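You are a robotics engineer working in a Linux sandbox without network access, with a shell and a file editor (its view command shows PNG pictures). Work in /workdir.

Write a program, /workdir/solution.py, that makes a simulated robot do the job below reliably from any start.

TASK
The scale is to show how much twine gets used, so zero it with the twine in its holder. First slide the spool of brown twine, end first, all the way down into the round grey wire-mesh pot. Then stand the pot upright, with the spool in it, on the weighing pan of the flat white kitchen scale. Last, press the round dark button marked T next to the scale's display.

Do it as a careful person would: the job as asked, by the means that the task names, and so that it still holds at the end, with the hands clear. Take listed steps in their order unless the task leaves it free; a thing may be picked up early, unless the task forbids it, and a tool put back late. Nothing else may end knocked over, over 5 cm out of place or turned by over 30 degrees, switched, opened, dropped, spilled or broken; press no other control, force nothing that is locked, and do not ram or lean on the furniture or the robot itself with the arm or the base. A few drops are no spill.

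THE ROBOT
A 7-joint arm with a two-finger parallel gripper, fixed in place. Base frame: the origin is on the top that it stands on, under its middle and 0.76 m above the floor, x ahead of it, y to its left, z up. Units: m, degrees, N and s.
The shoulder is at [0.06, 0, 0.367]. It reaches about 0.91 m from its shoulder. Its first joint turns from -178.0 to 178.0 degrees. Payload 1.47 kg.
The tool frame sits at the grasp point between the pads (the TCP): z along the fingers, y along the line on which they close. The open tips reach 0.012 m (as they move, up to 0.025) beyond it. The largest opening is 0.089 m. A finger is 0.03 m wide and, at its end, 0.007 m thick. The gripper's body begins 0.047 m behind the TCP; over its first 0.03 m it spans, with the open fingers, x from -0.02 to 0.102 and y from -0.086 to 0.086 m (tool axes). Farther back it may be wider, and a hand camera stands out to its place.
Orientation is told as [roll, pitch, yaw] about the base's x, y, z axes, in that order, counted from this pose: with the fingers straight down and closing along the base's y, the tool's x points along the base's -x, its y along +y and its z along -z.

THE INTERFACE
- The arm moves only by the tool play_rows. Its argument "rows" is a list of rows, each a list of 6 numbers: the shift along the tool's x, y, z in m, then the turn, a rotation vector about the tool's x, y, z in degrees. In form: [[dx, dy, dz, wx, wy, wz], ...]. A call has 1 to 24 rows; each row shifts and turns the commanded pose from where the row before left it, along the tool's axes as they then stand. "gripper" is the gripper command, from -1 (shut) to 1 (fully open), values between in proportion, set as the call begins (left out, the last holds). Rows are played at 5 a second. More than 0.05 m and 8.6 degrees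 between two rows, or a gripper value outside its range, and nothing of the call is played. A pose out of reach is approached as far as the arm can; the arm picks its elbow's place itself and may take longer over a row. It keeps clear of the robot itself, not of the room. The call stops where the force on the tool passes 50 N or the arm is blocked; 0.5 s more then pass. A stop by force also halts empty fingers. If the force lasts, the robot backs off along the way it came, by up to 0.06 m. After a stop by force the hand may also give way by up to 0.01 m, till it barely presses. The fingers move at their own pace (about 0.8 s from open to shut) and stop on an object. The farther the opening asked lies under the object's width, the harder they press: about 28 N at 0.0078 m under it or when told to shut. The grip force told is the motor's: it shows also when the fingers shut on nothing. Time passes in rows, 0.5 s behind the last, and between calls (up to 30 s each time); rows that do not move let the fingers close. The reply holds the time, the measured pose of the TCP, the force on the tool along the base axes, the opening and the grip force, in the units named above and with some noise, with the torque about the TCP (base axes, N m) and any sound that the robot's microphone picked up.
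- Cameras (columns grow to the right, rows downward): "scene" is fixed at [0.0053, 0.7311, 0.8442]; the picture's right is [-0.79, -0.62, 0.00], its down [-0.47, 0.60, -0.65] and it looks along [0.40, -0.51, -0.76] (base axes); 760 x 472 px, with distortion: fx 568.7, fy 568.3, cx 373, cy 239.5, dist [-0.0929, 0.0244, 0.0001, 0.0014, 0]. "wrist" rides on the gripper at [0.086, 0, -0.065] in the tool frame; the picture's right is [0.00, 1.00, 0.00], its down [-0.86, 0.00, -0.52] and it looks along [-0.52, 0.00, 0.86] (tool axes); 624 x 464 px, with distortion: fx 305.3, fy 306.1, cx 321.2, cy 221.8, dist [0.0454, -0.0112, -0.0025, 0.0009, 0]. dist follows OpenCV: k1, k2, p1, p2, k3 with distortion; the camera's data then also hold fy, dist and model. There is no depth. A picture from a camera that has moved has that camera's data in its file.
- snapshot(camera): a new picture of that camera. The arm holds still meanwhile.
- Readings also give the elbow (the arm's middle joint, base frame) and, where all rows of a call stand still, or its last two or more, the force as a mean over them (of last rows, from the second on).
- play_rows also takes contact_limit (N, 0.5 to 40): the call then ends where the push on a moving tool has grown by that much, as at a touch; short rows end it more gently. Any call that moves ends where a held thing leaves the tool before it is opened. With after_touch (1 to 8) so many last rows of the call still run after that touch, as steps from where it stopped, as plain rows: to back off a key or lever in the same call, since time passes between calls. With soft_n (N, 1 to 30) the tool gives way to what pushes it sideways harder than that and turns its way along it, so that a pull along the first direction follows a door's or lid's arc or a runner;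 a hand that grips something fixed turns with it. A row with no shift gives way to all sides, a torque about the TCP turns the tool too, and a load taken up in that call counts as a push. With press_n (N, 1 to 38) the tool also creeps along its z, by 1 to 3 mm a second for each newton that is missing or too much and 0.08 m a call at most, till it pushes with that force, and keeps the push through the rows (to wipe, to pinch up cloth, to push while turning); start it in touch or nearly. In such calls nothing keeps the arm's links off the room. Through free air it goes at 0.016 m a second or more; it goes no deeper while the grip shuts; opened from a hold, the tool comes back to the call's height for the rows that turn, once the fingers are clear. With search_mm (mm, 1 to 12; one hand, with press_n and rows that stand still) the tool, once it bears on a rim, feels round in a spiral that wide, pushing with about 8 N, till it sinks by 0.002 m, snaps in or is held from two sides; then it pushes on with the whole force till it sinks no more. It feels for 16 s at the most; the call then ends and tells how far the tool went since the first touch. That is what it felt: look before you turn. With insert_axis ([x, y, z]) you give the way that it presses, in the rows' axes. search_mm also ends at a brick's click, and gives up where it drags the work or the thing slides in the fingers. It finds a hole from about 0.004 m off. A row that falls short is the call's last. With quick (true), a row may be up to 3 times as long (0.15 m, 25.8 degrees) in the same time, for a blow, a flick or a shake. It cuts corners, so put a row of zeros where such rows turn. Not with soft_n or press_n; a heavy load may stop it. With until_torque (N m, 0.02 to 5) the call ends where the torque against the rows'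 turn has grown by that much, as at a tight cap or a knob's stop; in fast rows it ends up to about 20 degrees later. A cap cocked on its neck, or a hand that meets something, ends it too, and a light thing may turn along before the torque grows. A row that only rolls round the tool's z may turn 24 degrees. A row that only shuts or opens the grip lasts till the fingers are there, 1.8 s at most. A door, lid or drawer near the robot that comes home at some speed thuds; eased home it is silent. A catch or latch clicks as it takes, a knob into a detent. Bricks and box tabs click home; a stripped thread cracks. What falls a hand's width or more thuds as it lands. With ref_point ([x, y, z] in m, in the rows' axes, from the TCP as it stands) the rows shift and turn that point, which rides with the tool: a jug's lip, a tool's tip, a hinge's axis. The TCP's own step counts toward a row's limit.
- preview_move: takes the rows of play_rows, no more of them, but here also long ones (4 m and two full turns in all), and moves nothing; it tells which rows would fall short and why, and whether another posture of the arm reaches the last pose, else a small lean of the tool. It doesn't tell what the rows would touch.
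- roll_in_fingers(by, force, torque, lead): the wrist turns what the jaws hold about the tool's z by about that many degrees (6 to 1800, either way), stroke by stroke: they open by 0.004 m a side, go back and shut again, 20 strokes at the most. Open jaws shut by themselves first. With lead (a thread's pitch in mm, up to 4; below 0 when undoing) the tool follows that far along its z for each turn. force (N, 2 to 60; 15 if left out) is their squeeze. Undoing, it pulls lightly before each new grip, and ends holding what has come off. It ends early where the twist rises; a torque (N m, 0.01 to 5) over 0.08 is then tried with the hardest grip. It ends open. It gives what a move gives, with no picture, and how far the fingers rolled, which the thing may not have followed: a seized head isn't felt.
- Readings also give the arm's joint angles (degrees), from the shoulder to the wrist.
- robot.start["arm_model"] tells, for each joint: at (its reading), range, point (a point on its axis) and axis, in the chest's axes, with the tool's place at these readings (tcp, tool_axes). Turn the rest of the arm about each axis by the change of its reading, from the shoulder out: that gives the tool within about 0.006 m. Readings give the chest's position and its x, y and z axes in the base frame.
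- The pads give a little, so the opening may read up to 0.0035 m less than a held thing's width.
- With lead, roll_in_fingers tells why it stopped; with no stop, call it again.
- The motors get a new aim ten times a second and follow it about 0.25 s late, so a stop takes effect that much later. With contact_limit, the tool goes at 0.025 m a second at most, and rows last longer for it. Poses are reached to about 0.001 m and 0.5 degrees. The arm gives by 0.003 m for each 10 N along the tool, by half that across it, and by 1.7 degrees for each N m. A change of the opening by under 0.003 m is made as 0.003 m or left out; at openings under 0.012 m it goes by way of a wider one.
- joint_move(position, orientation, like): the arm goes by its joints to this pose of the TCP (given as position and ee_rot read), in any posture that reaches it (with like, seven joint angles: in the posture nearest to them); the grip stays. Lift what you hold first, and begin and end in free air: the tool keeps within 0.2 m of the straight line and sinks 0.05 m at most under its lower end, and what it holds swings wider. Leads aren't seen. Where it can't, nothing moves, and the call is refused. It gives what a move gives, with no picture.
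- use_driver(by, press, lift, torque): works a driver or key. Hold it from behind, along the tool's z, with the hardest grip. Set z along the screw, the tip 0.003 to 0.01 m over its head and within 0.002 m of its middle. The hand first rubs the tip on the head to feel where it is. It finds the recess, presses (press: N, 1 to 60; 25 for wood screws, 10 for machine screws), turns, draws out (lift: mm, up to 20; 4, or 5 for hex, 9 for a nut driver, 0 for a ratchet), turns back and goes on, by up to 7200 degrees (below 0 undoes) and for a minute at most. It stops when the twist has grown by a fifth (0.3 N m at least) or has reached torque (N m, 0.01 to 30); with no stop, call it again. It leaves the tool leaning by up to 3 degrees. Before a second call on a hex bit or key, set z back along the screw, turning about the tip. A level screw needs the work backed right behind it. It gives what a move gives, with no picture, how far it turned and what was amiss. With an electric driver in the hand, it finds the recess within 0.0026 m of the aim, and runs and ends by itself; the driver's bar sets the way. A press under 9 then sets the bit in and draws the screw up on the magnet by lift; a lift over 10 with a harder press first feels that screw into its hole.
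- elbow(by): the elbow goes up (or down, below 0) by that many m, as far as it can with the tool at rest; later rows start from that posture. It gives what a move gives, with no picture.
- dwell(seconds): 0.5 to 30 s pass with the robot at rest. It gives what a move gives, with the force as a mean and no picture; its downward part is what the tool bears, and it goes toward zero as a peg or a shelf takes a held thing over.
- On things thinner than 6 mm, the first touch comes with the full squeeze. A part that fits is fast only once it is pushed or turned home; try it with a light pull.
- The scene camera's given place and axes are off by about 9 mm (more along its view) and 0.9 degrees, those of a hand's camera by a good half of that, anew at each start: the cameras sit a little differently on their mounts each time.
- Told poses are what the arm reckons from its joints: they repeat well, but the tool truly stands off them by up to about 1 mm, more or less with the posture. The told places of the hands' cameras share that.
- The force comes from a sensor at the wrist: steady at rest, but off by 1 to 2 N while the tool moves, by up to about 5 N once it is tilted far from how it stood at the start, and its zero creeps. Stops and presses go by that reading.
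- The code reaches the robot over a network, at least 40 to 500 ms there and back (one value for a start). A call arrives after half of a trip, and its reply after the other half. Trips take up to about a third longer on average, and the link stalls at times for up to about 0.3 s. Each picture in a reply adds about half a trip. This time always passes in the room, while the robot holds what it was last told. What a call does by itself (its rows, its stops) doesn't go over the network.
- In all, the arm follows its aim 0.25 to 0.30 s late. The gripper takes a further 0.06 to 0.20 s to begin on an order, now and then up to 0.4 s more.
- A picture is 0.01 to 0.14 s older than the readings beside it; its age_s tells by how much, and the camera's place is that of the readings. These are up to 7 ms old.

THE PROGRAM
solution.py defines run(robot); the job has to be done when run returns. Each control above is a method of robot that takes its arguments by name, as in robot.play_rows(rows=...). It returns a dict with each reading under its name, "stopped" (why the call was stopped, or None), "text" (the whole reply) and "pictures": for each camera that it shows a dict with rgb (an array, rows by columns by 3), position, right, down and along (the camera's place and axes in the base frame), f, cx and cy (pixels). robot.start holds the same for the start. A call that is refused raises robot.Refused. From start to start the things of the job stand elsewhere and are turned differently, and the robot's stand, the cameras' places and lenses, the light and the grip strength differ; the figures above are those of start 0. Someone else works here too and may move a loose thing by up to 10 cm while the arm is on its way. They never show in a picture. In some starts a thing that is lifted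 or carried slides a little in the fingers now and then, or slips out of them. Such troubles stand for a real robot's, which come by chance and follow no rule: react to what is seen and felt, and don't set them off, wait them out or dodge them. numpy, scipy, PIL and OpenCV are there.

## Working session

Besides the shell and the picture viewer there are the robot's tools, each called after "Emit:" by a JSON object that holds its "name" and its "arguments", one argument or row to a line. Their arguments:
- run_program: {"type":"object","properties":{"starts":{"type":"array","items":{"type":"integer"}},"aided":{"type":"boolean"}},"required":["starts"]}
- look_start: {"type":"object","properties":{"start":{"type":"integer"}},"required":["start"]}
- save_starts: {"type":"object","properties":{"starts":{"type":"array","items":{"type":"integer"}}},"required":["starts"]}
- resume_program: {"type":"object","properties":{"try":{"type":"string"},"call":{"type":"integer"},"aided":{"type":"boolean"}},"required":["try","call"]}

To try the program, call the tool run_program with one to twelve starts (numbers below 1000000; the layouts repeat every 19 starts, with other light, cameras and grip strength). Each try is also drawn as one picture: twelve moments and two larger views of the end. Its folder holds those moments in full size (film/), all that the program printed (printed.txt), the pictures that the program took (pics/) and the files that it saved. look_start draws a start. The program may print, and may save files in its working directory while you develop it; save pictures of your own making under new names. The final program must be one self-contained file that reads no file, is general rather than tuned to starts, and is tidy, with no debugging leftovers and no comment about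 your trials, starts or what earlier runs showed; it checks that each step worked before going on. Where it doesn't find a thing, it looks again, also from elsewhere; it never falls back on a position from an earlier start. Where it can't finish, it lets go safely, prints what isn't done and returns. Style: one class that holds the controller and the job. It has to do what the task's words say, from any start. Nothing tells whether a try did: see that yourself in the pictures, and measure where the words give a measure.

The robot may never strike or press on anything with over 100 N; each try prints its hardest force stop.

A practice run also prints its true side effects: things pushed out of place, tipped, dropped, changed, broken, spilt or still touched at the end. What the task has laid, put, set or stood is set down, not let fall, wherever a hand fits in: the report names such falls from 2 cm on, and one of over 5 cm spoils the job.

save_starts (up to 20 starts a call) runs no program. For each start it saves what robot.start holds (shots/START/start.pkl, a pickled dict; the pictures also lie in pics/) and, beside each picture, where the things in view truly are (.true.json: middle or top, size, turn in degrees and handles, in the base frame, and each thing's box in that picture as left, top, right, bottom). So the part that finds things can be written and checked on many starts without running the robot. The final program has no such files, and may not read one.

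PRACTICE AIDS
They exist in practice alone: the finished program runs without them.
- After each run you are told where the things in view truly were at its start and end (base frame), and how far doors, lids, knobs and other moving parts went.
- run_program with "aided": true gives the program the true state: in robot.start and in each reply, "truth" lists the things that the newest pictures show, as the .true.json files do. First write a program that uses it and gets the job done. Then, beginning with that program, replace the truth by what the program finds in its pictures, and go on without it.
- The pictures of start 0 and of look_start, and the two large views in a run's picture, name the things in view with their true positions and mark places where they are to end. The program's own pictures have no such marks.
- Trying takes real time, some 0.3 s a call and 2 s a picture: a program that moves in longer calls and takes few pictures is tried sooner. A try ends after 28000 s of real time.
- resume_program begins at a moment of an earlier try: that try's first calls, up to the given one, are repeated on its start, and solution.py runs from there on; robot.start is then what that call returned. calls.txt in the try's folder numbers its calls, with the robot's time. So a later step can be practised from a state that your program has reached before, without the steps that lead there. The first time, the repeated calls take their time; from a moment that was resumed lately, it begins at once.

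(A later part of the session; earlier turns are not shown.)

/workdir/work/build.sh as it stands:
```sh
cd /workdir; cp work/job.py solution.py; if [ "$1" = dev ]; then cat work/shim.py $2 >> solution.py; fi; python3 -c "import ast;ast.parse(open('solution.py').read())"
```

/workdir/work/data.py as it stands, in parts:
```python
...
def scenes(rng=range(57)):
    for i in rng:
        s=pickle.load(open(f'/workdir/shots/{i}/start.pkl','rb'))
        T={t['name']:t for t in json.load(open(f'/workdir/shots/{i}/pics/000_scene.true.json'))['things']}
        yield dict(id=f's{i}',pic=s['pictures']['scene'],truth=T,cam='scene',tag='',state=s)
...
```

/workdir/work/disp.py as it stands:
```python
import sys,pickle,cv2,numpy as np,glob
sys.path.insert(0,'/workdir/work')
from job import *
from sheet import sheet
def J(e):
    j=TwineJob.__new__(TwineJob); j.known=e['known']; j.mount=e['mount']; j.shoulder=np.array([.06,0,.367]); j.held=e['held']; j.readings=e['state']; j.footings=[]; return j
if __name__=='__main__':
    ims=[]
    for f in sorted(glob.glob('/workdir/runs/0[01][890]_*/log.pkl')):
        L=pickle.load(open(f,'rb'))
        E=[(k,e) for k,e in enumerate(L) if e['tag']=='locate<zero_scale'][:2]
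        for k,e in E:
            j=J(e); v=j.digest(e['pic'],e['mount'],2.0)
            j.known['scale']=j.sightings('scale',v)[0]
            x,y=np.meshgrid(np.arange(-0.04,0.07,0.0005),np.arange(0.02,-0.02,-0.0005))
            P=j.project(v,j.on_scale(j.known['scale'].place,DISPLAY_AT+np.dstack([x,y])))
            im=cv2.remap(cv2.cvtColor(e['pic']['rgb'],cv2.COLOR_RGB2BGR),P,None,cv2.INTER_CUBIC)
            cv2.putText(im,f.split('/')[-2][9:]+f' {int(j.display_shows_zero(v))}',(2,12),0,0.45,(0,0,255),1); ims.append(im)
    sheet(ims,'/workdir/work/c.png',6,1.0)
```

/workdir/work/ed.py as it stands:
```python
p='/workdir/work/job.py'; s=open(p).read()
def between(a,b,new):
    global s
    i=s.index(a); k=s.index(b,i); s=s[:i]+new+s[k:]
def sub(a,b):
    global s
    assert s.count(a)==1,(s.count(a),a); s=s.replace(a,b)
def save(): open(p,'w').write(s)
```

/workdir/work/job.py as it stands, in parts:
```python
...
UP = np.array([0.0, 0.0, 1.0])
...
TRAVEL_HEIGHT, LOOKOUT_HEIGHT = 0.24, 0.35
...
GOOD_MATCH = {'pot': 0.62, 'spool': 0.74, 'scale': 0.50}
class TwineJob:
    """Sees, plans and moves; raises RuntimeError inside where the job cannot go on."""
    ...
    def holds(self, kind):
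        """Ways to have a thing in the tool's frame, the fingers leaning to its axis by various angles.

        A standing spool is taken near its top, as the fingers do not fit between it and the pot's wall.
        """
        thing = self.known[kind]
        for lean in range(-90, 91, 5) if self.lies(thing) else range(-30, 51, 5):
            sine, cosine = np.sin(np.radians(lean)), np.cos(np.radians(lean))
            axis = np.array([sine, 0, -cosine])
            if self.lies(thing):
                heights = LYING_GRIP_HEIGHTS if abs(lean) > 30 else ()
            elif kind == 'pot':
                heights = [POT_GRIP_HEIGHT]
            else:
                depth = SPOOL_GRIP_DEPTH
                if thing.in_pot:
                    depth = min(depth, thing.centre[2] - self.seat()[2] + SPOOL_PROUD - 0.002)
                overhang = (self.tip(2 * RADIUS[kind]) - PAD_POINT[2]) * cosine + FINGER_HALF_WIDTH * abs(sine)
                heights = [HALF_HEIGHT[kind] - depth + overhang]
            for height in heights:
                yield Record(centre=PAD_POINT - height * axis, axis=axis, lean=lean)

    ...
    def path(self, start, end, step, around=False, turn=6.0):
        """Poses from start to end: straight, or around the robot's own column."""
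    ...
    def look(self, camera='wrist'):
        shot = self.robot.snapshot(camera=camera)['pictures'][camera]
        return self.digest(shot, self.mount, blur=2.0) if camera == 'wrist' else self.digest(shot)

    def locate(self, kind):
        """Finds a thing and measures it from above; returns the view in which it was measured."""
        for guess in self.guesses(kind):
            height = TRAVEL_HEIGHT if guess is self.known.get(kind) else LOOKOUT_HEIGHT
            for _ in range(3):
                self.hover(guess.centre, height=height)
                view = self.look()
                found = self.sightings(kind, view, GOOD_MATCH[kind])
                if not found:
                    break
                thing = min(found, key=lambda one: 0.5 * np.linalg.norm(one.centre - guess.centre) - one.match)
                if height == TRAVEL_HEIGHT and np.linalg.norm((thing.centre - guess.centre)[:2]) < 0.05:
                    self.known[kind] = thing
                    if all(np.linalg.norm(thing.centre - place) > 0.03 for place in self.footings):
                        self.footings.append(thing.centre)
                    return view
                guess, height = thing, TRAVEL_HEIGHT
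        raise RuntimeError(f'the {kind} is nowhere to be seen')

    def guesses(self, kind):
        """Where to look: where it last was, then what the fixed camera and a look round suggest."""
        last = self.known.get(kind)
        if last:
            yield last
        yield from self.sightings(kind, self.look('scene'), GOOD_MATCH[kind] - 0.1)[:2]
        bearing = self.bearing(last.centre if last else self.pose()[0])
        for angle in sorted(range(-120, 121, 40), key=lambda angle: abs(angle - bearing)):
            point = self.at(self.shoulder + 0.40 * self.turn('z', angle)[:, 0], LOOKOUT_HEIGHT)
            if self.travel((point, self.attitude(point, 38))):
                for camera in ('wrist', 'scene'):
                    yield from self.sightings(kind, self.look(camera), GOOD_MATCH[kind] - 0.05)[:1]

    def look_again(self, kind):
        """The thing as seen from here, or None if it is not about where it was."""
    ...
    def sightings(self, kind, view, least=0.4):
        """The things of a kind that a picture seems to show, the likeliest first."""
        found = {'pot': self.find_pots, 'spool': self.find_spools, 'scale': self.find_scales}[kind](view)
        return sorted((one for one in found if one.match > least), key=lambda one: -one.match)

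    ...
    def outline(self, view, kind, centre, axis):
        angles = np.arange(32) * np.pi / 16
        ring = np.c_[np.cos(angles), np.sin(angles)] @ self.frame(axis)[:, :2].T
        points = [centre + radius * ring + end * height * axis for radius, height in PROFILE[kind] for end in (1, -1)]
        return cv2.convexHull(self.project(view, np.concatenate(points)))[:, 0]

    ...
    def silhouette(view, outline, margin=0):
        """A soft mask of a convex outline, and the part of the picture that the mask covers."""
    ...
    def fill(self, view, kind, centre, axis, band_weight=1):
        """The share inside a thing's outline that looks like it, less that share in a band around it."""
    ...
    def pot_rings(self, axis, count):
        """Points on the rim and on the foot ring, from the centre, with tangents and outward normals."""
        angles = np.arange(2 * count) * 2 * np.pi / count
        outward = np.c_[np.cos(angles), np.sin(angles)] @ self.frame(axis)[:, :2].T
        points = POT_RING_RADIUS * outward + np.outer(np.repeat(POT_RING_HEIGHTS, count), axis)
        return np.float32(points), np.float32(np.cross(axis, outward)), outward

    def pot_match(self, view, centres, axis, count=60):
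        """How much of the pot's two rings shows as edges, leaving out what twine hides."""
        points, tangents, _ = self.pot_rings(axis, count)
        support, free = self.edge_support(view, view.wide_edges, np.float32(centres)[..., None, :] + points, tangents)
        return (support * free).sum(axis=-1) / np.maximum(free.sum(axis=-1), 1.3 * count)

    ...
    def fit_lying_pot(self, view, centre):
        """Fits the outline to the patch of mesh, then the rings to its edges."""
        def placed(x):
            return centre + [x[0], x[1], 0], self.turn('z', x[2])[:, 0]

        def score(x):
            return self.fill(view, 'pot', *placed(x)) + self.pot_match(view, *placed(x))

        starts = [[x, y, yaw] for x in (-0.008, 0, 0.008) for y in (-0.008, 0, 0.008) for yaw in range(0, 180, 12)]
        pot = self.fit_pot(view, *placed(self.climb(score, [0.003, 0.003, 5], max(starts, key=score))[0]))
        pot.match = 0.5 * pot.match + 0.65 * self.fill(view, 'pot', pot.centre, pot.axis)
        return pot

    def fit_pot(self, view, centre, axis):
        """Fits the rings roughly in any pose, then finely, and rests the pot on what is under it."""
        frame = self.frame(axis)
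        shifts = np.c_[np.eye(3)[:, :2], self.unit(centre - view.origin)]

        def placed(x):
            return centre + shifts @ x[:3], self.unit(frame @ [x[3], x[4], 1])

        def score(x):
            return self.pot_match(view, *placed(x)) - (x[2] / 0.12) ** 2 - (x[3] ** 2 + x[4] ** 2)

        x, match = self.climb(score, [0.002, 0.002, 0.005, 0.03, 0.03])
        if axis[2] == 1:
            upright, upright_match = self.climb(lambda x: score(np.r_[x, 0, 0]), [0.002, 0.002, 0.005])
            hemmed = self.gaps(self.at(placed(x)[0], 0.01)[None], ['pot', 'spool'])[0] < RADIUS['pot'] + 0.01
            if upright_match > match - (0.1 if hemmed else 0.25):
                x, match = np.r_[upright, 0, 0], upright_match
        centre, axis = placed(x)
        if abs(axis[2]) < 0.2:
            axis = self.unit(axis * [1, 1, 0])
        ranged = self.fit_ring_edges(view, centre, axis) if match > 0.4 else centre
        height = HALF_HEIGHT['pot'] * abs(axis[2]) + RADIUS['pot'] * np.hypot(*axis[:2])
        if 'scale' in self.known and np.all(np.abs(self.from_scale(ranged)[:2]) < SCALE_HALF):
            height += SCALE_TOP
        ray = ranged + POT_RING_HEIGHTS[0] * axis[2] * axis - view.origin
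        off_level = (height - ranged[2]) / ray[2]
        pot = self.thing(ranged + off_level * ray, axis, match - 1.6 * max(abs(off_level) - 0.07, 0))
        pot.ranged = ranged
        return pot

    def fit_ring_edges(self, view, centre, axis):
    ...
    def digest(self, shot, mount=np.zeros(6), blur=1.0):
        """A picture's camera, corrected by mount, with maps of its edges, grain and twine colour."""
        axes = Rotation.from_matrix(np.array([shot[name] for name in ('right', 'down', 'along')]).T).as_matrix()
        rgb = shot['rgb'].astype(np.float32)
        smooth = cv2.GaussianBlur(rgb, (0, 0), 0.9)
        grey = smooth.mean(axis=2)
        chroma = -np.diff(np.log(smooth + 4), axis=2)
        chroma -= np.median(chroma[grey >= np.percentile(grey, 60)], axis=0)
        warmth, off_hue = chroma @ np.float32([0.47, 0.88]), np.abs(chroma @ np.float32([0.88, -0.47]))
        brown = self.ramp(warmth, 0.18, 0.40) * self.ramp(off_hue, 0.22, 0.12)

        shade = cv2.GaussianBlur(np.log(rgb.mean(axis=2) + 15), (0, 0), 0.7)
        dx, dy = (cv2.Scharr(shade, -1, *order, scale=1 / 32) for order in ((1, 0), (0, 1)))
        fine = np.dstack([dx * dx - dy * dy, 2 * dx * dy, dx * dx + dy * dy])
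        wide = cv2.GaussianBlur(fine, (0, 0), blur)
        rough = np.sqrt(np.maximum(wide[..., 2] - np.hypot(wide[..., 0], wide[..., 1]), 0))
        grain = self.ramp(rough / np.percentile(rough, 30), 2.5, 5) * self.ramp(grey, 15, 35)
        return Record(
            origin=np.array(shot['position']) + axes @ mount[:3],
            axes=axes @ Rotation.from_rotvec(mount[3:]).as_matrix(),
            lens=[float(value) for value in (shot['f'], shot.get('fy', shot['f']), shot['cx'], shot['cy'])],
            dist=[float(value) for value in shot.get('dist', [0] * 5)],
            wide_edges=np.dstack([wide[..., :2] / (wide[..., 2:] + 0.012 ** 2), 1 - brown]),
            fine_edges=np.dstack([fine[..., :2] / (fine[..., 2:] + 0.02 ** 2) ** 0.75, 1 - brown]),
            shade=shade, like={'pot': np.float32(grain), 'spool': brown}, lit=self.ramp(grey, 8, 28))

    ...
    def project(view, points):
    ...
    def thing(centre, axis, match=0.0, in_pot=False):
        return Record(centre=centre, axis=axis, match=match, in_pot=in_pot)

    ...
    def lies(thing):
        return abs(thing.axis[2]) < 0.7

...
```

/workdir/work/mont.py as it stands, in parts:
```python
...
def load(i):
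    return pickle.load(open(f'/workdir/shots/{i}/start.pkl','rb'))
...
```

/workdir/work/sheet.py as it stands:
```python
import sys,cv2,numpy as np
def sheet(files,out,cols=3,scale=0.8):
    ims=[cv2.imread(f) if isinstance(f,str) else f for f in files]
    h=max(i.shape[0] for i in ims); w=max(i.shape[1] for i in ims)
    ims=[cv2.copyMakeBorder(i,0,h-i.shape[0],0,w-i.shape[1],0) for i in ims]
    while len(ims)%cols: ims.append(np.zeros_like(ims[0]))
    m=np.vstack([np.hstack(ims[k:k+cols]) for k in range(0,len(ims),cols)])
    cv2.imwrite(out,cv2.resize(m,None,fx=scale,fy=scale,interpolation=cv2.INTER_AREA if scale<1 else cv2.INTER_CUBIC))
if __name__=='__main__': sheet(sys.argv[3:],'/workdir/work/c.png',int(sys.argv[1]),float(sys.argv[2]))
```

Emit:
{"name": "run_program", "arguments": {
  "starts": [4,10,11,16],
  "aided": true
}}

```text
start 4: the program ran to its end; ended at 228 s after 130 calls; force stops 0; side effects: pen pot tipped; picture: runs/019_start4/film.png
truly, at the start (base frame, m): cord spool middle [0.252, 0.047, 0.056], turned -124.0 degrees; pen pot middle [0.631, -0.052, 0.049], turned -118.0 degrees; kitchen scale pan top [0.845, 0.018, 0.018], turned 0.0 degrees; kitchen scale tare button middle [0.9, -0.086, 0.019], slid to -0.0 (shut 0.0, open 0.002); loaded glue stick middle [0.231, 0.268, 0.113], slid to 0.0 (shut 0.0, open 0.1); red and white braid middle [0.445, 0.362, 0.087], its own corners [[0.399, 0.202, 0.003], [0.425, 0.191, 0.003], [0.467, 0.455, 0.03], [0.439, 0.454, 0.029]], 63% lying open
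truly, at the end (base frame, m): cord spool middle [0.612, -0.031, 0.036], turned -141.0 degrees; pen pot middle [0.62, -0.04, 0.039], turned -142.0 degrees; kitchen scale pan top [0.845, 0.018, 0.018], turned 0.0 degrees; kitchen scale tare button middle [0.9, -0.086, 0.019], slid to -0.0 (shut 0.0, open 0.002); desk fan vanes middle [-0.072, 0.591, 0.191], turned to 0.0 degrees (shut 0.0, open 180.0); glue gun plug middle [-0.28, 0.36, 0.043], turned 0.0 degrees; hot glue stick middle [-0.115, 0.369, 0.005], turned 90.0 degrees; hot glue stick middle [-0.115, 0.388, 0.005], turned 90.0 degrees; hot glue stick middle [-0.115, 0.407, 0.005], turned 90.0 degrees; drip tile middle [-0.115, 0.265, 0.004], turned 4.0 degrees; fan plug middle [-0.28, 0.47, 0.043], turned 180.0 degrees; peeled glue drip middle [-0.22, 0.275, 0.001], turned 40.0 degrees; peeled glue drip middle [-0.212, 0.25, 0.001], turned 0.0 degrees; desk fan middle [-0.112, 0.625, 0.144], turned 50.0 degrees; peeled glue drip middle [-0.203, 0.217, 0.001], turned 80.0 degrees; desk fan speed dial middle [-0.064, 0.585, 0.047], turned to 0.0 degrees (shut 0.0, open 120.0)
truly, parts that move: kitchen scale tare button slides from 0 (shut) to 2 (open) mm: -0 at the start, -0 to -0 on the way, -0 at the end; loaded glue stick slides from 0 (shut) to 100 (open) mm: 0 at the start, 0 to 0 on the way, 0 at the end; glue gun switch slides from 0 (shut) to 7 (open) mm: 7 at the start, 7 to 7 on the way, 7 at the end; wire stand turns from 0 (shut) to 70 (open) degrees: -0 at the start, -0 to -0 on the way, -0 at the end; glue gun trigger turns from 0 (shut) to 22 (open) degrees: -0 at the start, -0 to -0 on the way, -0 at the end; feed collar slides from 0 (shut) to 6 (open) mm: -0 at the start, -0 to -0 on the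 way, -0 at the end; desk fan vanes turns from 0 (shut) to 180 (open) degrees: 0 at the start, 0 to 0 on the way, 0 at the end; desk fan speed dial turns from 0 (shut) to 120 (open) degrees: 0 at the start, 0 to 0 on the way, 0 at the end
Stopped, because the pot is nowhere to be seen. Not done: stand the pot on the pan; zero the scale.

start 10: the program ran to its end; ended at 491 s after 280 calls; force stops 0; side effects: none; picture: runs/019_start10/film.png
truly, at the start (base frame, m): cord spool middle [0.232, 0.017, 0.056], turned -49.0 degrees; pen pot middle [0.581, -0.011, 0.049], turned -95.0 degrees; kitchen scale pan top [0.805, 0.018, 0.018], turned 0.0 degrees; kitchen scale tare button middle [0.86, -0.086, 0.019], slid to -0.0 (shut 0.0, open 0.002)
truly, at the end (base frame, m): cord spool middle [0.807, 0.015, 0.078], turned -89.0 degrees; pen pot middle [0.805, 0.017, 0.067], turned -87.0 degrees; kitchen scale pan top [0.805, 0.018, 0.018], turned 0.0 degrees; kitchen scale tare button middle [0.86, -0.086, 0.019], slid to -0.0 (shut 0.0, open 0.002); kitchen scale middle [0.805, 0.0, 0.009], turned 0.0 degrees; green and white spare braid middle [0.805, 0.155, 0.003], its own corners [[1.055, 0.141, 0.003], [1.055, 0.169, 0.003], [0.555, 0.169, 0.003], [0.555, 0.141, 0.003]], 100% lying open; length of red ribbon middle [0.82, 0.204, 0.0], its own corners [[1.02, 0.21, 0.0], [1.019, 0.223, 0.0], [0.62, 0.198, 0.0], [0.621, 0.185, 0.0]], 100% lying open; length of white cord middle [0.798, 0.27, 0.002]
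truly, parts that move: kitchen scale tare button slides from 0 (shut) to 2 (open) mm: -0 at the start, -0 to -0 on the way, -0 at the end; loaded glue stick slides from 0 (shut) to 100 (open) mm: 0 at the start, 0 to 0 on the way, 0 at the end; glue gun switch slides from 0 (shut) to 7 (open) mm: 7 at the start, 7 to 7 on the way, 7 at the end; glue gun trigger turns from 0 (shut) to 22 (open) degrees: -0 at the start, -0 to -0 on the way, -0 at the end; feed collar slides from 0 (shut) to 6 (open) mm: -0 at the start, -0 to -0 on the way, -0 at the end; wire stand turns from 0 (shut) to 70 (open) degrees: -0 at the start, -0 to -0 on the way, -0 at the end
Done: the spool is in the pot, the pot is on the pan, and the scale is zeroed.

start 11: the program ran to its end; ended at 303 s after 145 calls; force stops 0; side effects: none; picture: runs/019_start11/film.png
truly, at the start (base frame, m): cord spool middle [0.343, -0.159, 0.056], turned 158.0 degrees; pen pot middle [0.155, -0.264, 0.049], turned 100.0 degrees; kitchen scale pan top [0.519, -0.493, 0.018], turned -45.0 degrees; kitchen scale tare button middle [0.484, -0.605, 0.019], slid to -0.0 (shut 0.0, open 0.002)
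truly, at the end (base frame, m): cord spool middle [0.514, -0.491, 0.078], turned 145.0 degrees; pen pot middle [0.516, -0.492, 0.067], turned 123.0 degrees; kitchen scale pan top [0.519, -0.493, 0.018], turned -45.0 degrees; kitchen scale tare button middle [0.484, -0.605, 0.019], slid to -0.0 (shut 0.0, open 0.002); kitchen scale middle [0.506, -0.505, 0.009], turned -45.0 degrees; green and white spare braid middle [0.644, -0.424, 0.003], its own corners [[0.811, -0.611, 0.003], [0.83, -0.591, 0.003], [0.477, -0.237, 0.003], [0.457, -0.257, 0.003]], 100% lying open; length of red ribbon middle [0.689, -0.4, 0.0], its own corners [[0.834, -0.537, 0.0], [0.843, -0.527, 0.0], [0.543, -0.263, 0.0], [0.535, -0.272, 0.0]], 100% lying open; length of white cord middle [0.72, -0.338, 0.002]; clothes peg middle [0.772, -0.265, 0.005], turned 95.0 degrees
truly, parts that move: kitchen scale tare button slides from 0 (shut) to 2 (open) mm: -0 at the start, -0 to -0 on the way, -0 at the end; loaded glue stick slides from 0 (shut) to 100 (open) mm: 0 at the start, 0 to 0 on the way, 0 at the end; feed collar slides from 0 (shut) to 6 (open) mm: -0 at the start, -0 to -0 on the way, -0 at the end; glue gun switch slides from 0 (shut) to 7 (open) mm: 7 at the start, 7 to 7 on the way, 7 at the end; glue gun trigger turns from 0 (shut) to 22 (open) degrees: -0 at the start, -0 to -0 on the way, -0 at the end; wire stand turns from 0 (shut) to 70 (open) degrees: -0 at the start, -0 to -0 on the way, -0 at the end
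Done: the spool is in the pot, the pot is on the pan, and the scale is zeroed.

start 16: the program ran to its end; ended at 296 s after 179 calls; force stops 0; side effects: pen pot tipped; pen pot was let fall 2 cm into its place; picture: runs/019_start16/film.png
truly, at the start (base frame, m): cord spool middle [0.021, 0.567, 0.056], turned -1.0 degrees; pen pot middle [0.064, 0.284, 0.049], turned -20.0 degrees; kitchen scale pan top [-0.018, 0.735, 0.018], turned 90.0 degrees; kitchen scale tare button middle [0.086, 0.79, 0.019], slid to -0.0 (shut 0.0, open 0.002); green and white spare braid middle [-0.155, 0.605, 0.003], its own corners [[-0.141, 0.855, 0.003], [-0.169, 0.855, 0.003], [-0.169, 0.355, 0.003], [-0.141, 0.355, 0.003]], 100% lying open; length of red ribbon middle [-0.204, 0.62, 0.0], its own corners [[-0.21, 0.82, 0.0], [-0.223, 0.819, 0.0], [-0.199, 0.42, 0.0], [-0.185, 0.421, 0.0]], 100% lying open; length of white cord middle [-0.27, 0.598, 0.002]; clothes peg middle [-0.358, 0.583, 0.005], turned -130.0 degrees; peg jaw middle [-0.366, 0.584, 0.005], turned to -0.0 degrees (shut 0.0, open 14.0); red and white braid middle [-0.362, 0.145, 0.087], its own corners [[-0.202, 0.099, 0.003], [-0.191, 0.125, 0.003], [-0.455, 0.167, 0.03], [-0.454, 0.139, 0.029]], 63% lying open; ribbon rose middle [-0.463, 0.39, 0.01], turned -176.0 degrees; ribbon rose middle [-0.471, 0.418, 0.01], turned -163.0 degrees; ribbon rose middle [-0.473, 0.464, 0.01], turned 123.0 degrees; trim tray middle [-0.475, 0.46, 0.009], turned 90.0 degrees; ribbon bow middle [-0.479, 0.523, 0.008], turned -155.0 degrees; peg jaw middle [-0.428, 0.624, 0.005], turned to -0.0 degrees (shut 0.0, open 14.0)
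truly, at the end (base frame, m): cord spool middle [0.024, 0.332, 0.036], turned 75.0 degrees; pen pot middle [0.034, 0.33, 0.039], turned 76.0 degrees; kitchen scale pan top [-0.018, 0.735, 0.018], turned 90.0 degrees; kitchen scale tare button middle [0.086, 0.79, 0.019], slid to -0.0 (shut 0.0, open 0.002); kitchen scale middle [0.0, 0.735, 0.009], turned 90.0 degrees
truly, parts that move: kitchen scale tare button slides from 0 (shut) to 2 (open) mm: -0 at the start, -0 to -0 on the way, -0 at the end; peg jaw turns from 0 (shut) to 14 (open) degrees: -0 at the start, -0 to -0 on the way, -0 at the end; peg jaw turns from 0 (shut) to 14 (open) degrees: -0 at the start, -0 to -0 on the way, -0 at the end; peg jaw turns from 0 (shut) to 14 (open) degrees: -0 at the start, -0 to -0 on the way, -0 at the end; loaded glue stick slides from 0 (shut) to 100 (open) mm: 0 at the start, 0 to 0 on the way, 0 at the end; bottom left trim cabinet drawer slides from 0 (shut) to 109 (open) mm: 0 at the start, 0 to 0 on the way, 0 at the end; third left trim cabinet drawer slides from 0 (shut) to 109 (open) mm: 0 at the start, 0 to 0 on the way, 0 at the end; bottom second trim cabinet drawer slides from 0 (shut) to 109 (open) mm: 0 at the start, 0 to 0 on the way, 0 at the end
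Stopped, because the spool is nowhere to be seen. Not done: put the spool into the pot; stand the pot on the pan; zero the scale.
```

```bash
cd /workdir && python3 work/ev.py runs/019_* | cut -c1-700
```

```text
019_start10 P(e10) cal W P S plan-25/5,0 st0.25 pickF P S(z0.0) planNone/ ~pv plan55/25,-46 st1.0 again(z0.0) st0.95 SLIP carryF P S(z0.0) planNone/ plan55/0,31 st1.0 again(z0.0) st0.96 down P S(z0.94) plan10/-2,0 again(z0.94) st1.0 held(t178) past.64 slideT P in.91(e4) planNone/ plan0/1,0 st0.58 SLIP PRE full ([0.57, 0.01, 0.039], 91) ([0.567, 0.031, 0.036], 89) P(z0.0) mouthT planNone/ plan-35/-78,0 st0.35 again(z0.0) pickF P(e7)(z0.0) mouthT planNone/ plan50/91,0 st0.65 again(e7)(z0.0) st0.19 pickF ?s P(z0.0) mouthT planNone/ plan-45/-88,-45 st0.33 again(z0.0) st0.13 pickF P(z0.0) mouthT planNone/ plan-45/-87,0 st0.49 again(z0.0) st0.31 down P in.92(e4) plan5/20,0 in.94(e5) again(e5) st0.
019_start11 P cal W P S planNone/ plan0/0,0 againNone pickF P planNone/ plan0/4,0 st0.57 SLIP PRE empty ([0.25, -0.257, 0.04], 90) ([0.343, -0.159, 0.056], 0) P(z0.0) mouthF planNone/ plan50/-13,31 st0.84 again(z0.0) pickF P(z0.0) mouthF planNone/ plan60/-12,31 st0.82 again(z0.0) st0.86 down P S plan0/0,0 st0.97 held past.79 slideT P in.87 plan0/-5,0 st0.59 down P in.83 W click v displT P in.83
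019_start16 P cal W P S plan0/-4,0 st0.97 SLIP pickF P S plan0/-4,0 st0.98 SLIP pickF P S plan0/-4,0 st0.98 held past.77 slideT P in.80 planNone/ plan0/1,0 st0.51 SLIP PRE full ([0.034, 0.33, 0.039], 91) ([0.024, 0.332, 0.036], 91) ?s P(e682) ?s ?w ?s ?w ?s ?w ?s ?w ?s ?w ?s ?w ?s
019_start4 P(e5) cal W P S plan-20/-4,0 st1.0 held past.82 slideT P in.86(e4) planNone/ plan0/-5,0 st0.52 SLIP PRE full ([0.62, -0.04, 0.039], 91) ([0.612, -0.031, 0.036], 91) ?s ?w ?s ?w ?s ?w ?s ?w ?s ?w ?s ?w ?s
```

```bash
cd /workdir && cat > /tmp/t2.py <<'E'
import sys; sys.path.insert(0,'/workdir/work')
from disp import *
ims=[]
for d in ('019_start4','019_start16','019_start10'):
    L=pickle.load(open(f'/workdir/runs/{d}/log.pkl','rb'))
    ks=[k for k,e in enumerate(L) if e['tag'].startswith('locate<work') and e['truth']['pen pot']['tilt']>45]
    for k in ks[:1]+(ks[1:3] if '16' in d else []):
        e=L[k]; j=J(e); v=j.digest(e['pic'],e['mount'],2.0); T=np.array(e['truth']['pen pot']['centre'])
        im=cv2.cvtColor(e['pic']['rgb'],cv2.COLOR_RGB2BGR); ps=j.sightings('pot',v,0)
        print(d,k,[(round(float(p.match),2),int(1e3*np.linalg.norm(p.centre-T)),round(float(abs(p.axis[2])),1),round(j.fill(v,'pot',p.centre,p.axis),2),round(float(j.pot_match(v,p.centre,p.axis)),2)) for p in ps[:3]])
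        for p in ps[:1]:
            for q in j.project(v,p.centre+j.pot_rings(p.axis,40)[0]): cv2.circle(im,tuple(np.int32(q)),1,(0,255,0),-1)
        ims+= [im,np.uint8(np.dstack([v.like['pot'],v.like['pot'],v.like['spool']])*255)][:1 if k!=ks[0] else 2]
sheet(ims,'/workdir/work/c.png',4,.55)
E
python3 /tmp/t2.py;  python3 work/ev.py runs/019_start10 | cut -c690-1200
```

```text
019_start4 14 [(0.45, 15, 1.0, 0.47, 0.45), (0.4, 620, 1.0, 0.11, 0.38), (0.39, 8, 0.0, 0.27, 0.43)]
019_start16 22 [(0.6, 8, 0.0, 0.48, 0.39), (0.33, 22, 1.0, 0.35, 0.28), (0.32, 24, 1.0, 0.5, 0.27)]
019_start16 24 [(0.74, 691, 1.0, -0.09, 0.66), (0.36, 371, 1.0, 0.17, 0.36), (0.36, 589, 1.0, 0.08, 0.34)]
019_start16 25 [(0.79, 699, 1.0, 0.04, 0.78), (0.39, 709, 1.0, -0.16, 0.38), (0.38, 699, 1.0, 0.07, 0.33)]
019_start10 27 [(0.7, 1, 0.0, 0.64, 0.49), (0.36, 574, 1.0, -0.06, 0.36), (0.33, 417, 1.0, -0.02, 0.33)]
in(e5) st0.87 held past.68 slideT P in.90(e4) plan15/-1,0 st0.52 SLIP carryF P in.82 plan15/-1,0 st0.58 down P(e6) in.88 W click v displT P(e4) in.88
```

View /workdir/work/c.png

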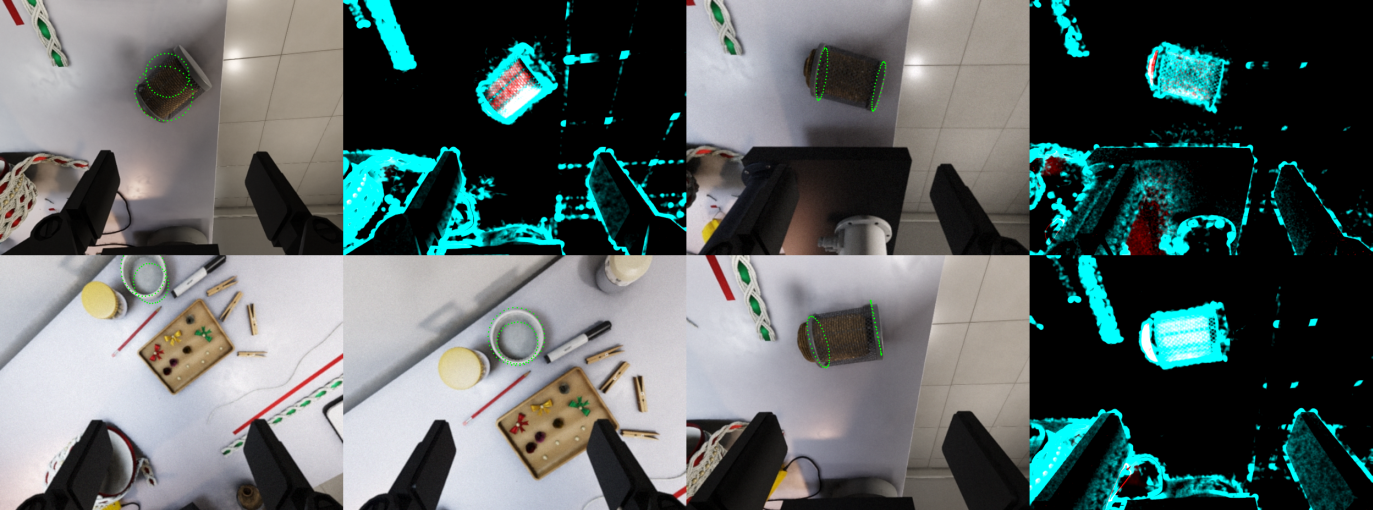

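```bash
cd /workdir/work && python3 - <<'E'
from ed import *
sub("like={'pot': np.float32(grain), 'spool': brown}","like={'pot': np.maximum(np.float32(grain), brown), 'spool': brown}")
sub("0.65 * self.fill(view, 'pot', pot.centre, pot.axis)","0.6 * self.fill(view, 'pot', pot.centre, pot.axis, band_weight=0.5)")
save()
E
cat > /tmp/t3.py <<'E'
import sys; sys.path.insert(0,'/workdir/work')
from disp import *
from data import *
o={}
for f in sorted(glob.glob('/workdir/runs/01[1256789]_*/log.pkl')):
    L=pickle.load(open(f,'rb'))
    for k,e in enumerate(L):
        T=e['truth'].get('pen pot')
        if not T or T['tilt']>3 or e['held'] or e['tag'].split('<')[0] not in('locate','calibrate','look_again','guesses','run'): continue
        j=J(e); c=np.array(T['centre'])
        v=j.digest(e['pic'],e['mount'],2.0) if e['cam']=='wrist' else j.digest(e['pic'])
        px=j.project(v,c[None])[0]
        if e['cam']=='wrist' and not(abs(px[0]-312)<200 and 60<px[1]<270): continue
        if j.pot_match(v,c,UP)<(.3 if e['cam']=='wrist' else -1): continue
        full=np.linalg.norm(c-e['truth']['cord spool']['centre'])<.03
        o.setdefault((e['cam'],e['tag'].split('<')[0],bool(full)),[]).append(j.fill(v,'pot',c,UP,0))
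for k,v in o.items(): print(k,len(v),np.percentile(v,[0,2,10,50]).round(2))
E
cat data.py | head -20; python3 /tmp/t3.py; python3 /tmp/t2.py
```

```text
import pickle,glob,json,numpy as np,re
def scenes(rng=range(57)):
    for i in rng:
        s=pickle.load(open(f'/workdir/shots/{i}/start.pkl','rb'))
        T={t['name']:t for t in json.load(open(f'/workdir/shots/{i}/pics/000_scene.true.json'))['things']}
        yield dict(id=f's{i}',pic=s['pictures']['scene'],truth=T,cam='scene',tag='',state=s)
def wrists(pat='*',cam='wrist'):
    for f in sorted(glob.glob(f'/workdir/runs/{pat}/log.pkl')):
        for k,e in enumerate(pickle.load(open(f,'rb'))):
            if e['cam']==cam:
                e['id']=f.split('/')[-2].replace('_start','_')+f':{k}'; yield e
('wrist', 'locate', False) 141 [0.21 0.37 0.48 0.69]
('wrist', 'calibrate', False) 68 [0.33 0.35 0.56 0.8 ]
('wrist', 'locate', True) 100 [0.81 0.83 0.88 0.95]
('wrist', 'look_again', True) 33 [0.82 0.86 0.89 0.93]
('wrist', 'look_again', False) 9 [0.58 0.6  0.64 0.74]
('scene', 'run', False) 38 [0.57 0.58 0.64 0.83]
019_start4 14 [(0.81, 1, 0.0, 0.59, 0.71), (0.45, 15, 1.0, 0.54, 0.45), (0.4, 620, 1.0, 0.11, 0.38)]
019_start16 22 [(0.63, 5, 0.0, 0.48, 0.39), (0.33, 22, 1.0, 0.35, 0.28), (0.32, 24, 1.0, 0.5, 0.27)]
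019_start16 24 [(0.74, 691, 1.0, -0.09, 0.66), (0.36, 371, 1.0, 0.17, 0.36), (0.36, 589, 1.0, 0.16, 0.34)]
019_start16 25 [(0.79, 699, 1.0, 0.04, 0.78), (0.39, 709, 1.0, -0.08, 0.38), (0.38, 699, 1.0, 0.18, 0.33)]
019_start10 27 [(0.75, 1, 0.0, 0.64, 0.49), (0.36, 574, 1.0, -0.09, 0.36), (0.33, 417, 1.0, -0.02, 0.33)]
```

```bash
cd /workdir/work && cat > /tmp/t4.py <<'E'
import sys; sys.path.insert(0,'/workdir/work')
from disp import *
from data import *
def dark(j,v,c,axis=UP):
    o=j.outline(v,'pot',c,axis); mask,part=j.silhouette(v,o,12); sh=v.shade[part]
    return np.percentile(sh[mask==0],75)-np.median(sh[mask>0])
o={}
for f in sorted(glob.glob('/workdir/runs/01[1256789]_*/log.pkl')):
    L=pickle.load(open(f,'rb'))
    for k,e in enumerate(L):
        T=e['truth'].get('pen pot')
        if not T or T['tilt']>3 or e['held'] or e['tag'].split('<')[0] not in('locate','calibrate','look_again'): continue
        j=J(e); c=np.array(T['centre'])
        v=j.digest(e['pic'],e['mount'],2.0)
        px=j.project(v,c[None])[0]
        if not(abs(px[0]-312)<200 and 60<px[1]<270) or j.pot_match(v,c,UP)<.3: continue
        full=np.linalg.norm(c-e['truth']['cord spool']['centre'])<.03
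        o.setdefault((e['cam'],e['tag'].split('<')[0],bool(full)),[]).append(dark(j,v,c))
j.known={}; bad=[]
for e in scenes():
    v=j.digest(e['pic']); c=np.array(e['truth']['pen pot']['centre']) if 'pen pot' in e['truth'] else None
    ps=j.sightings('pot',v)
    t=[p for p in ps if c is not None and np.linalg.norm(p.centre-c)<.04]; fa=[p for p in ps if not any(p is q for q in t)]
    if t: o.setdefault('scene',[]).append(dark(j,v,t[0].centre)); o.setdefault('scene match',[]).append(t[0].match)
    else: print('none',e['id'])
    if fa: bad.append((round(float(fa[0].match-(t[0].match if t else 0)),2),round(float(fa[0].match),2),round(float(dark(j,v,fa[0].centre)),2),e['id']))
for k,v in o.items(): print(k,len(v),np.percentile(v,[0,2,10,50]).round(2))
print(sorted(bad)[-8:])
L=pickle.load(open('/workdir/runs/019_start16/log.pkl','rb'))
for k in (24,25):
    e=L[k]; j=J(e); v=j.digest(e['pic'],e['mount'],2.0); p=j.sightings('pot',v)[0]; print(dark(j,v,p.centre))
E
python3 /tmp/t4.py
```

```text
none s31
none s39
none s56
('wrist', 'locate', False) 141 [0.29 0.34 0.47 0.62]
('wrist', 'calibrate', False) 68 [0.31 0.32 0.38 0.61]
('wrist', 'locate', True) 100 [0.45 0.47 0.51 0.85]
('wrist', 'look_again', True) 33 [0.61 0.7  0.8  0.97]
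('wrist', 'look_again', False) 9 [0.41 0.42 0.46 0.56]
scene 54 [0.19 0.41 0.46 0.64]
scene match 54 [0.66 0.73 0.76 0.82]
[(-0.09, 0.75, 0.34, 's13'), (-0.07, 0.71, 0.35, 's34'), (-0.06, 0.74, 0.27, 's9'), (-0.04, 0.72, 0.3, 's12'), (0.03, 0.8, 0.31, 's6'), (0.66, 0.66, 0.43, 's56'), (0.85, 0.85, 0.43, 's39'), (0.88, 0.88, 0.6, 's31')]
0.14513397
0.12521791
```

```bash
cd /workdir/work && python3 - <<'E'
from ed import *
sub("""        pot = self.thing(ranged + off_level * ray, axis, match - 1.6 * max(abs(off_level) - 0.07, 0))
        pot.ranged = ranged
        return pot
""",'''        pot = self.thing(ranged + off_level * ray, axis, match)
        pot.ranged = ranged
        pot.match -= 1.6 * max(abs(off_level) - 0.07, 0) + 2 * max(0.5 - self.darkness(view, pot), 0) ** 2
        return pot

    def darkness(self, view, pot):
        """How much darker than its surroundings a pot is, which tells it from other round things."""
        mask, part = self.silhouette(view, self.outline(view, 'pot', pot.centre, pot.axis), 12)
        inside, around = view.shade[part][mask > 0], view.shade[part][mask == 0]
        return np.percentile(around, 75) - np.median(inside) if inside.size and around.size else 0.0
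''')
save()
E
cat > /tmp/t4.py <<'E'
import sys; sys.path.insert(0,'/workdir/work')
from disp import *
from data import *
j=TwineJob.__new__(TwineJob); j.shoulder=np.array([.06,0,.367]); j.known={}; R={}
LAY=pickle.load(open('/workdir/work/layouts.pkl','rb'))
for e in scenes():
    v=j.digest(e['pic']); T=LAY[int(e['id'][1:])%19]
    for kind,name in (('pot','pen pot'),('spool','cord spool'),('scale','kitchen scale tare button')):
        c=np.array(T[name]['centre'])[:2]; ps=j.sightings(kind,v)
        er=[np.linalg.norm((p.place if kind=='scale' else p.centre)[:2]-c) for p in ps]
        t=[p for p,x in zip(ps,er) if x<.06]; fa=[p for p,x in zip(ps,er) if x>=.06]
        R.setdefault(kind,[]).append((round(float((t[0].match if t else 0)-(fa[0].match if fa else .4)),2),round(float(t[0].match),2) if t else None,int(1e3*min(er,default=0)),e['id']))
for k in R: print(k,sorted(R[k],key=lambda x:x[0])[:7])
E
python3 /tmp/t4.py; python3 /tmp/t2.py
```

```text
pot [(-0.04, 0.61, 42, 's56'), (0.04, 0.77, 37, 's6'), (0.06, 0.66, 20, 's0'), (0.1, 0.8, 5, 's45'), (0.11, 0.78, 12, 's33'), (0.11, 0.78, 26, 's34'), (0.12, 0.77, 23, 's12')]
spool [(0.13, 0.95, 11, 's48'), (0.19, 0.94, 1, 's45'), (0.22, 0.85, 41, 's38'), (0.23, 0.93, 8, 's16'), (0.24, 0.92, 20, 's50'), (0.25, 0.93, 7, 's28'), (0.26, 0.93, 13, 's18')]
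scale [(0.17, 0.69, 13, 's42'), (0.2, 0.61, 18, 's2'), (0.2, 0.61, 11, 's52'), (0.21, 0.67, 37, 's56'), (0.22, 0.73, 18, 's5'), (0.22, 0.74, 15, 's29'), (0.24, 0.89, 7, 's8')]
019_start4 14 [(0.81, 1, 0.0, 0.59, 0.71), (0.45, 15, 1.0, 0.54, 0.45), (0.35, 273, 1.0, -0.01, 0.36)]
019_start16 22 [(0.63, 5, 0.0, 0.48, 0.39), (0.33, 22, 1.0, 0.35, 0.28), (0.32, 24, 1.0, 0.5, 0.27)]
019_start16 24 [(0.48, 691, 1.0, -0.09, 0.66), (0.23, 589, 1.0, 0.16, 0.34)]
019_start16 25 [(0.51, 699, 1.0, 0.04, 0.78), (0.1, 699, 1.0, 0.18, 0.33), (0.02, 696, 1.0, 0.16, 0.28)]
019_start10 27 [(0.75, 1, 0.0, 0.64, 0.49), (0.33, 417, 1.0, -0.02, 0.33), (0.32, 20, 1.0, 0.43, 0.31)]
```

```bash
cd /workdir/work && python3 - <<'E'
from ed import *
sub("0.6 * self.fill(view, 'pot', pot.centre, pot.axis, band_weight=0.5)","0.68 * self.fill(view, 'pot', pot.centre, pot.axis, band_weight=0.5)")
sub("""        if kind == 'pot':
            return self.pot_match(view, thing.centre, thing.axis) > 0.25
        return self.fill(view, 'spool', thing.centre, thing.axis, band_weight=0) > 0.68
""","""        filled = self.fill(view, kind, thing.centre, thing.axis, band_weight=0) > 0.68
        if kind == 'pot':
            return self.pot_match(view, thing.centre, thing.axis) > 0.25 or (filled and self.lies(thing))
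        return filled
""")
sub("""            yield last
""","""            yield last, TRAVEL_HEIGHT
            yield last, LOOKOUT_HEIGHT
""")
sub("""        yield from self.sightings(kind, self.look('scene'), GOOD_MATCH[kind] - 0.1)[:2]
""","""        for guess in self.sightings(kind, self.look('scene'), GOOD_MATCH[kind] - 0.1)[:3]:
            yield guess, LOOKOUT_HEIGHT
""")
sub("""                for camera in ('wrist', 'scene'):
                    yield from self.sightings(kind, self.look(camera), GOOD_MATCH[kind] - 0.05)[:1]
""","""                for camera in ('wrist', 'scene'):
                    for guess in self.sightings(kind, self.look(camera), GOOD_MATCH[kind] - 0.05)[:1]:
                        yield guess, LOOKOUT_HEIGHT
""")
sub("""        for guess in self.guesses(kind):
            height = TRAVEL_HEIGHT if guess is self.known.get(kind) else LOOKOUT_HEIGHT
""","""        for guess, height in self.guesses(kind):
""")
sub('"""Where to look: where it last was, then what the fixed camera and a look round suggest."""','"""Where to look, and from how high: where it last was, then what the cameras suggest."""')
save()
E
cd ..; (cat work/pre_mishap.py; echo "MODE=['rim','rim','edge']") > /tmp/pre.py; bash work/build.sh dev /tmp/pre.py
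```

```text
(no output)
```

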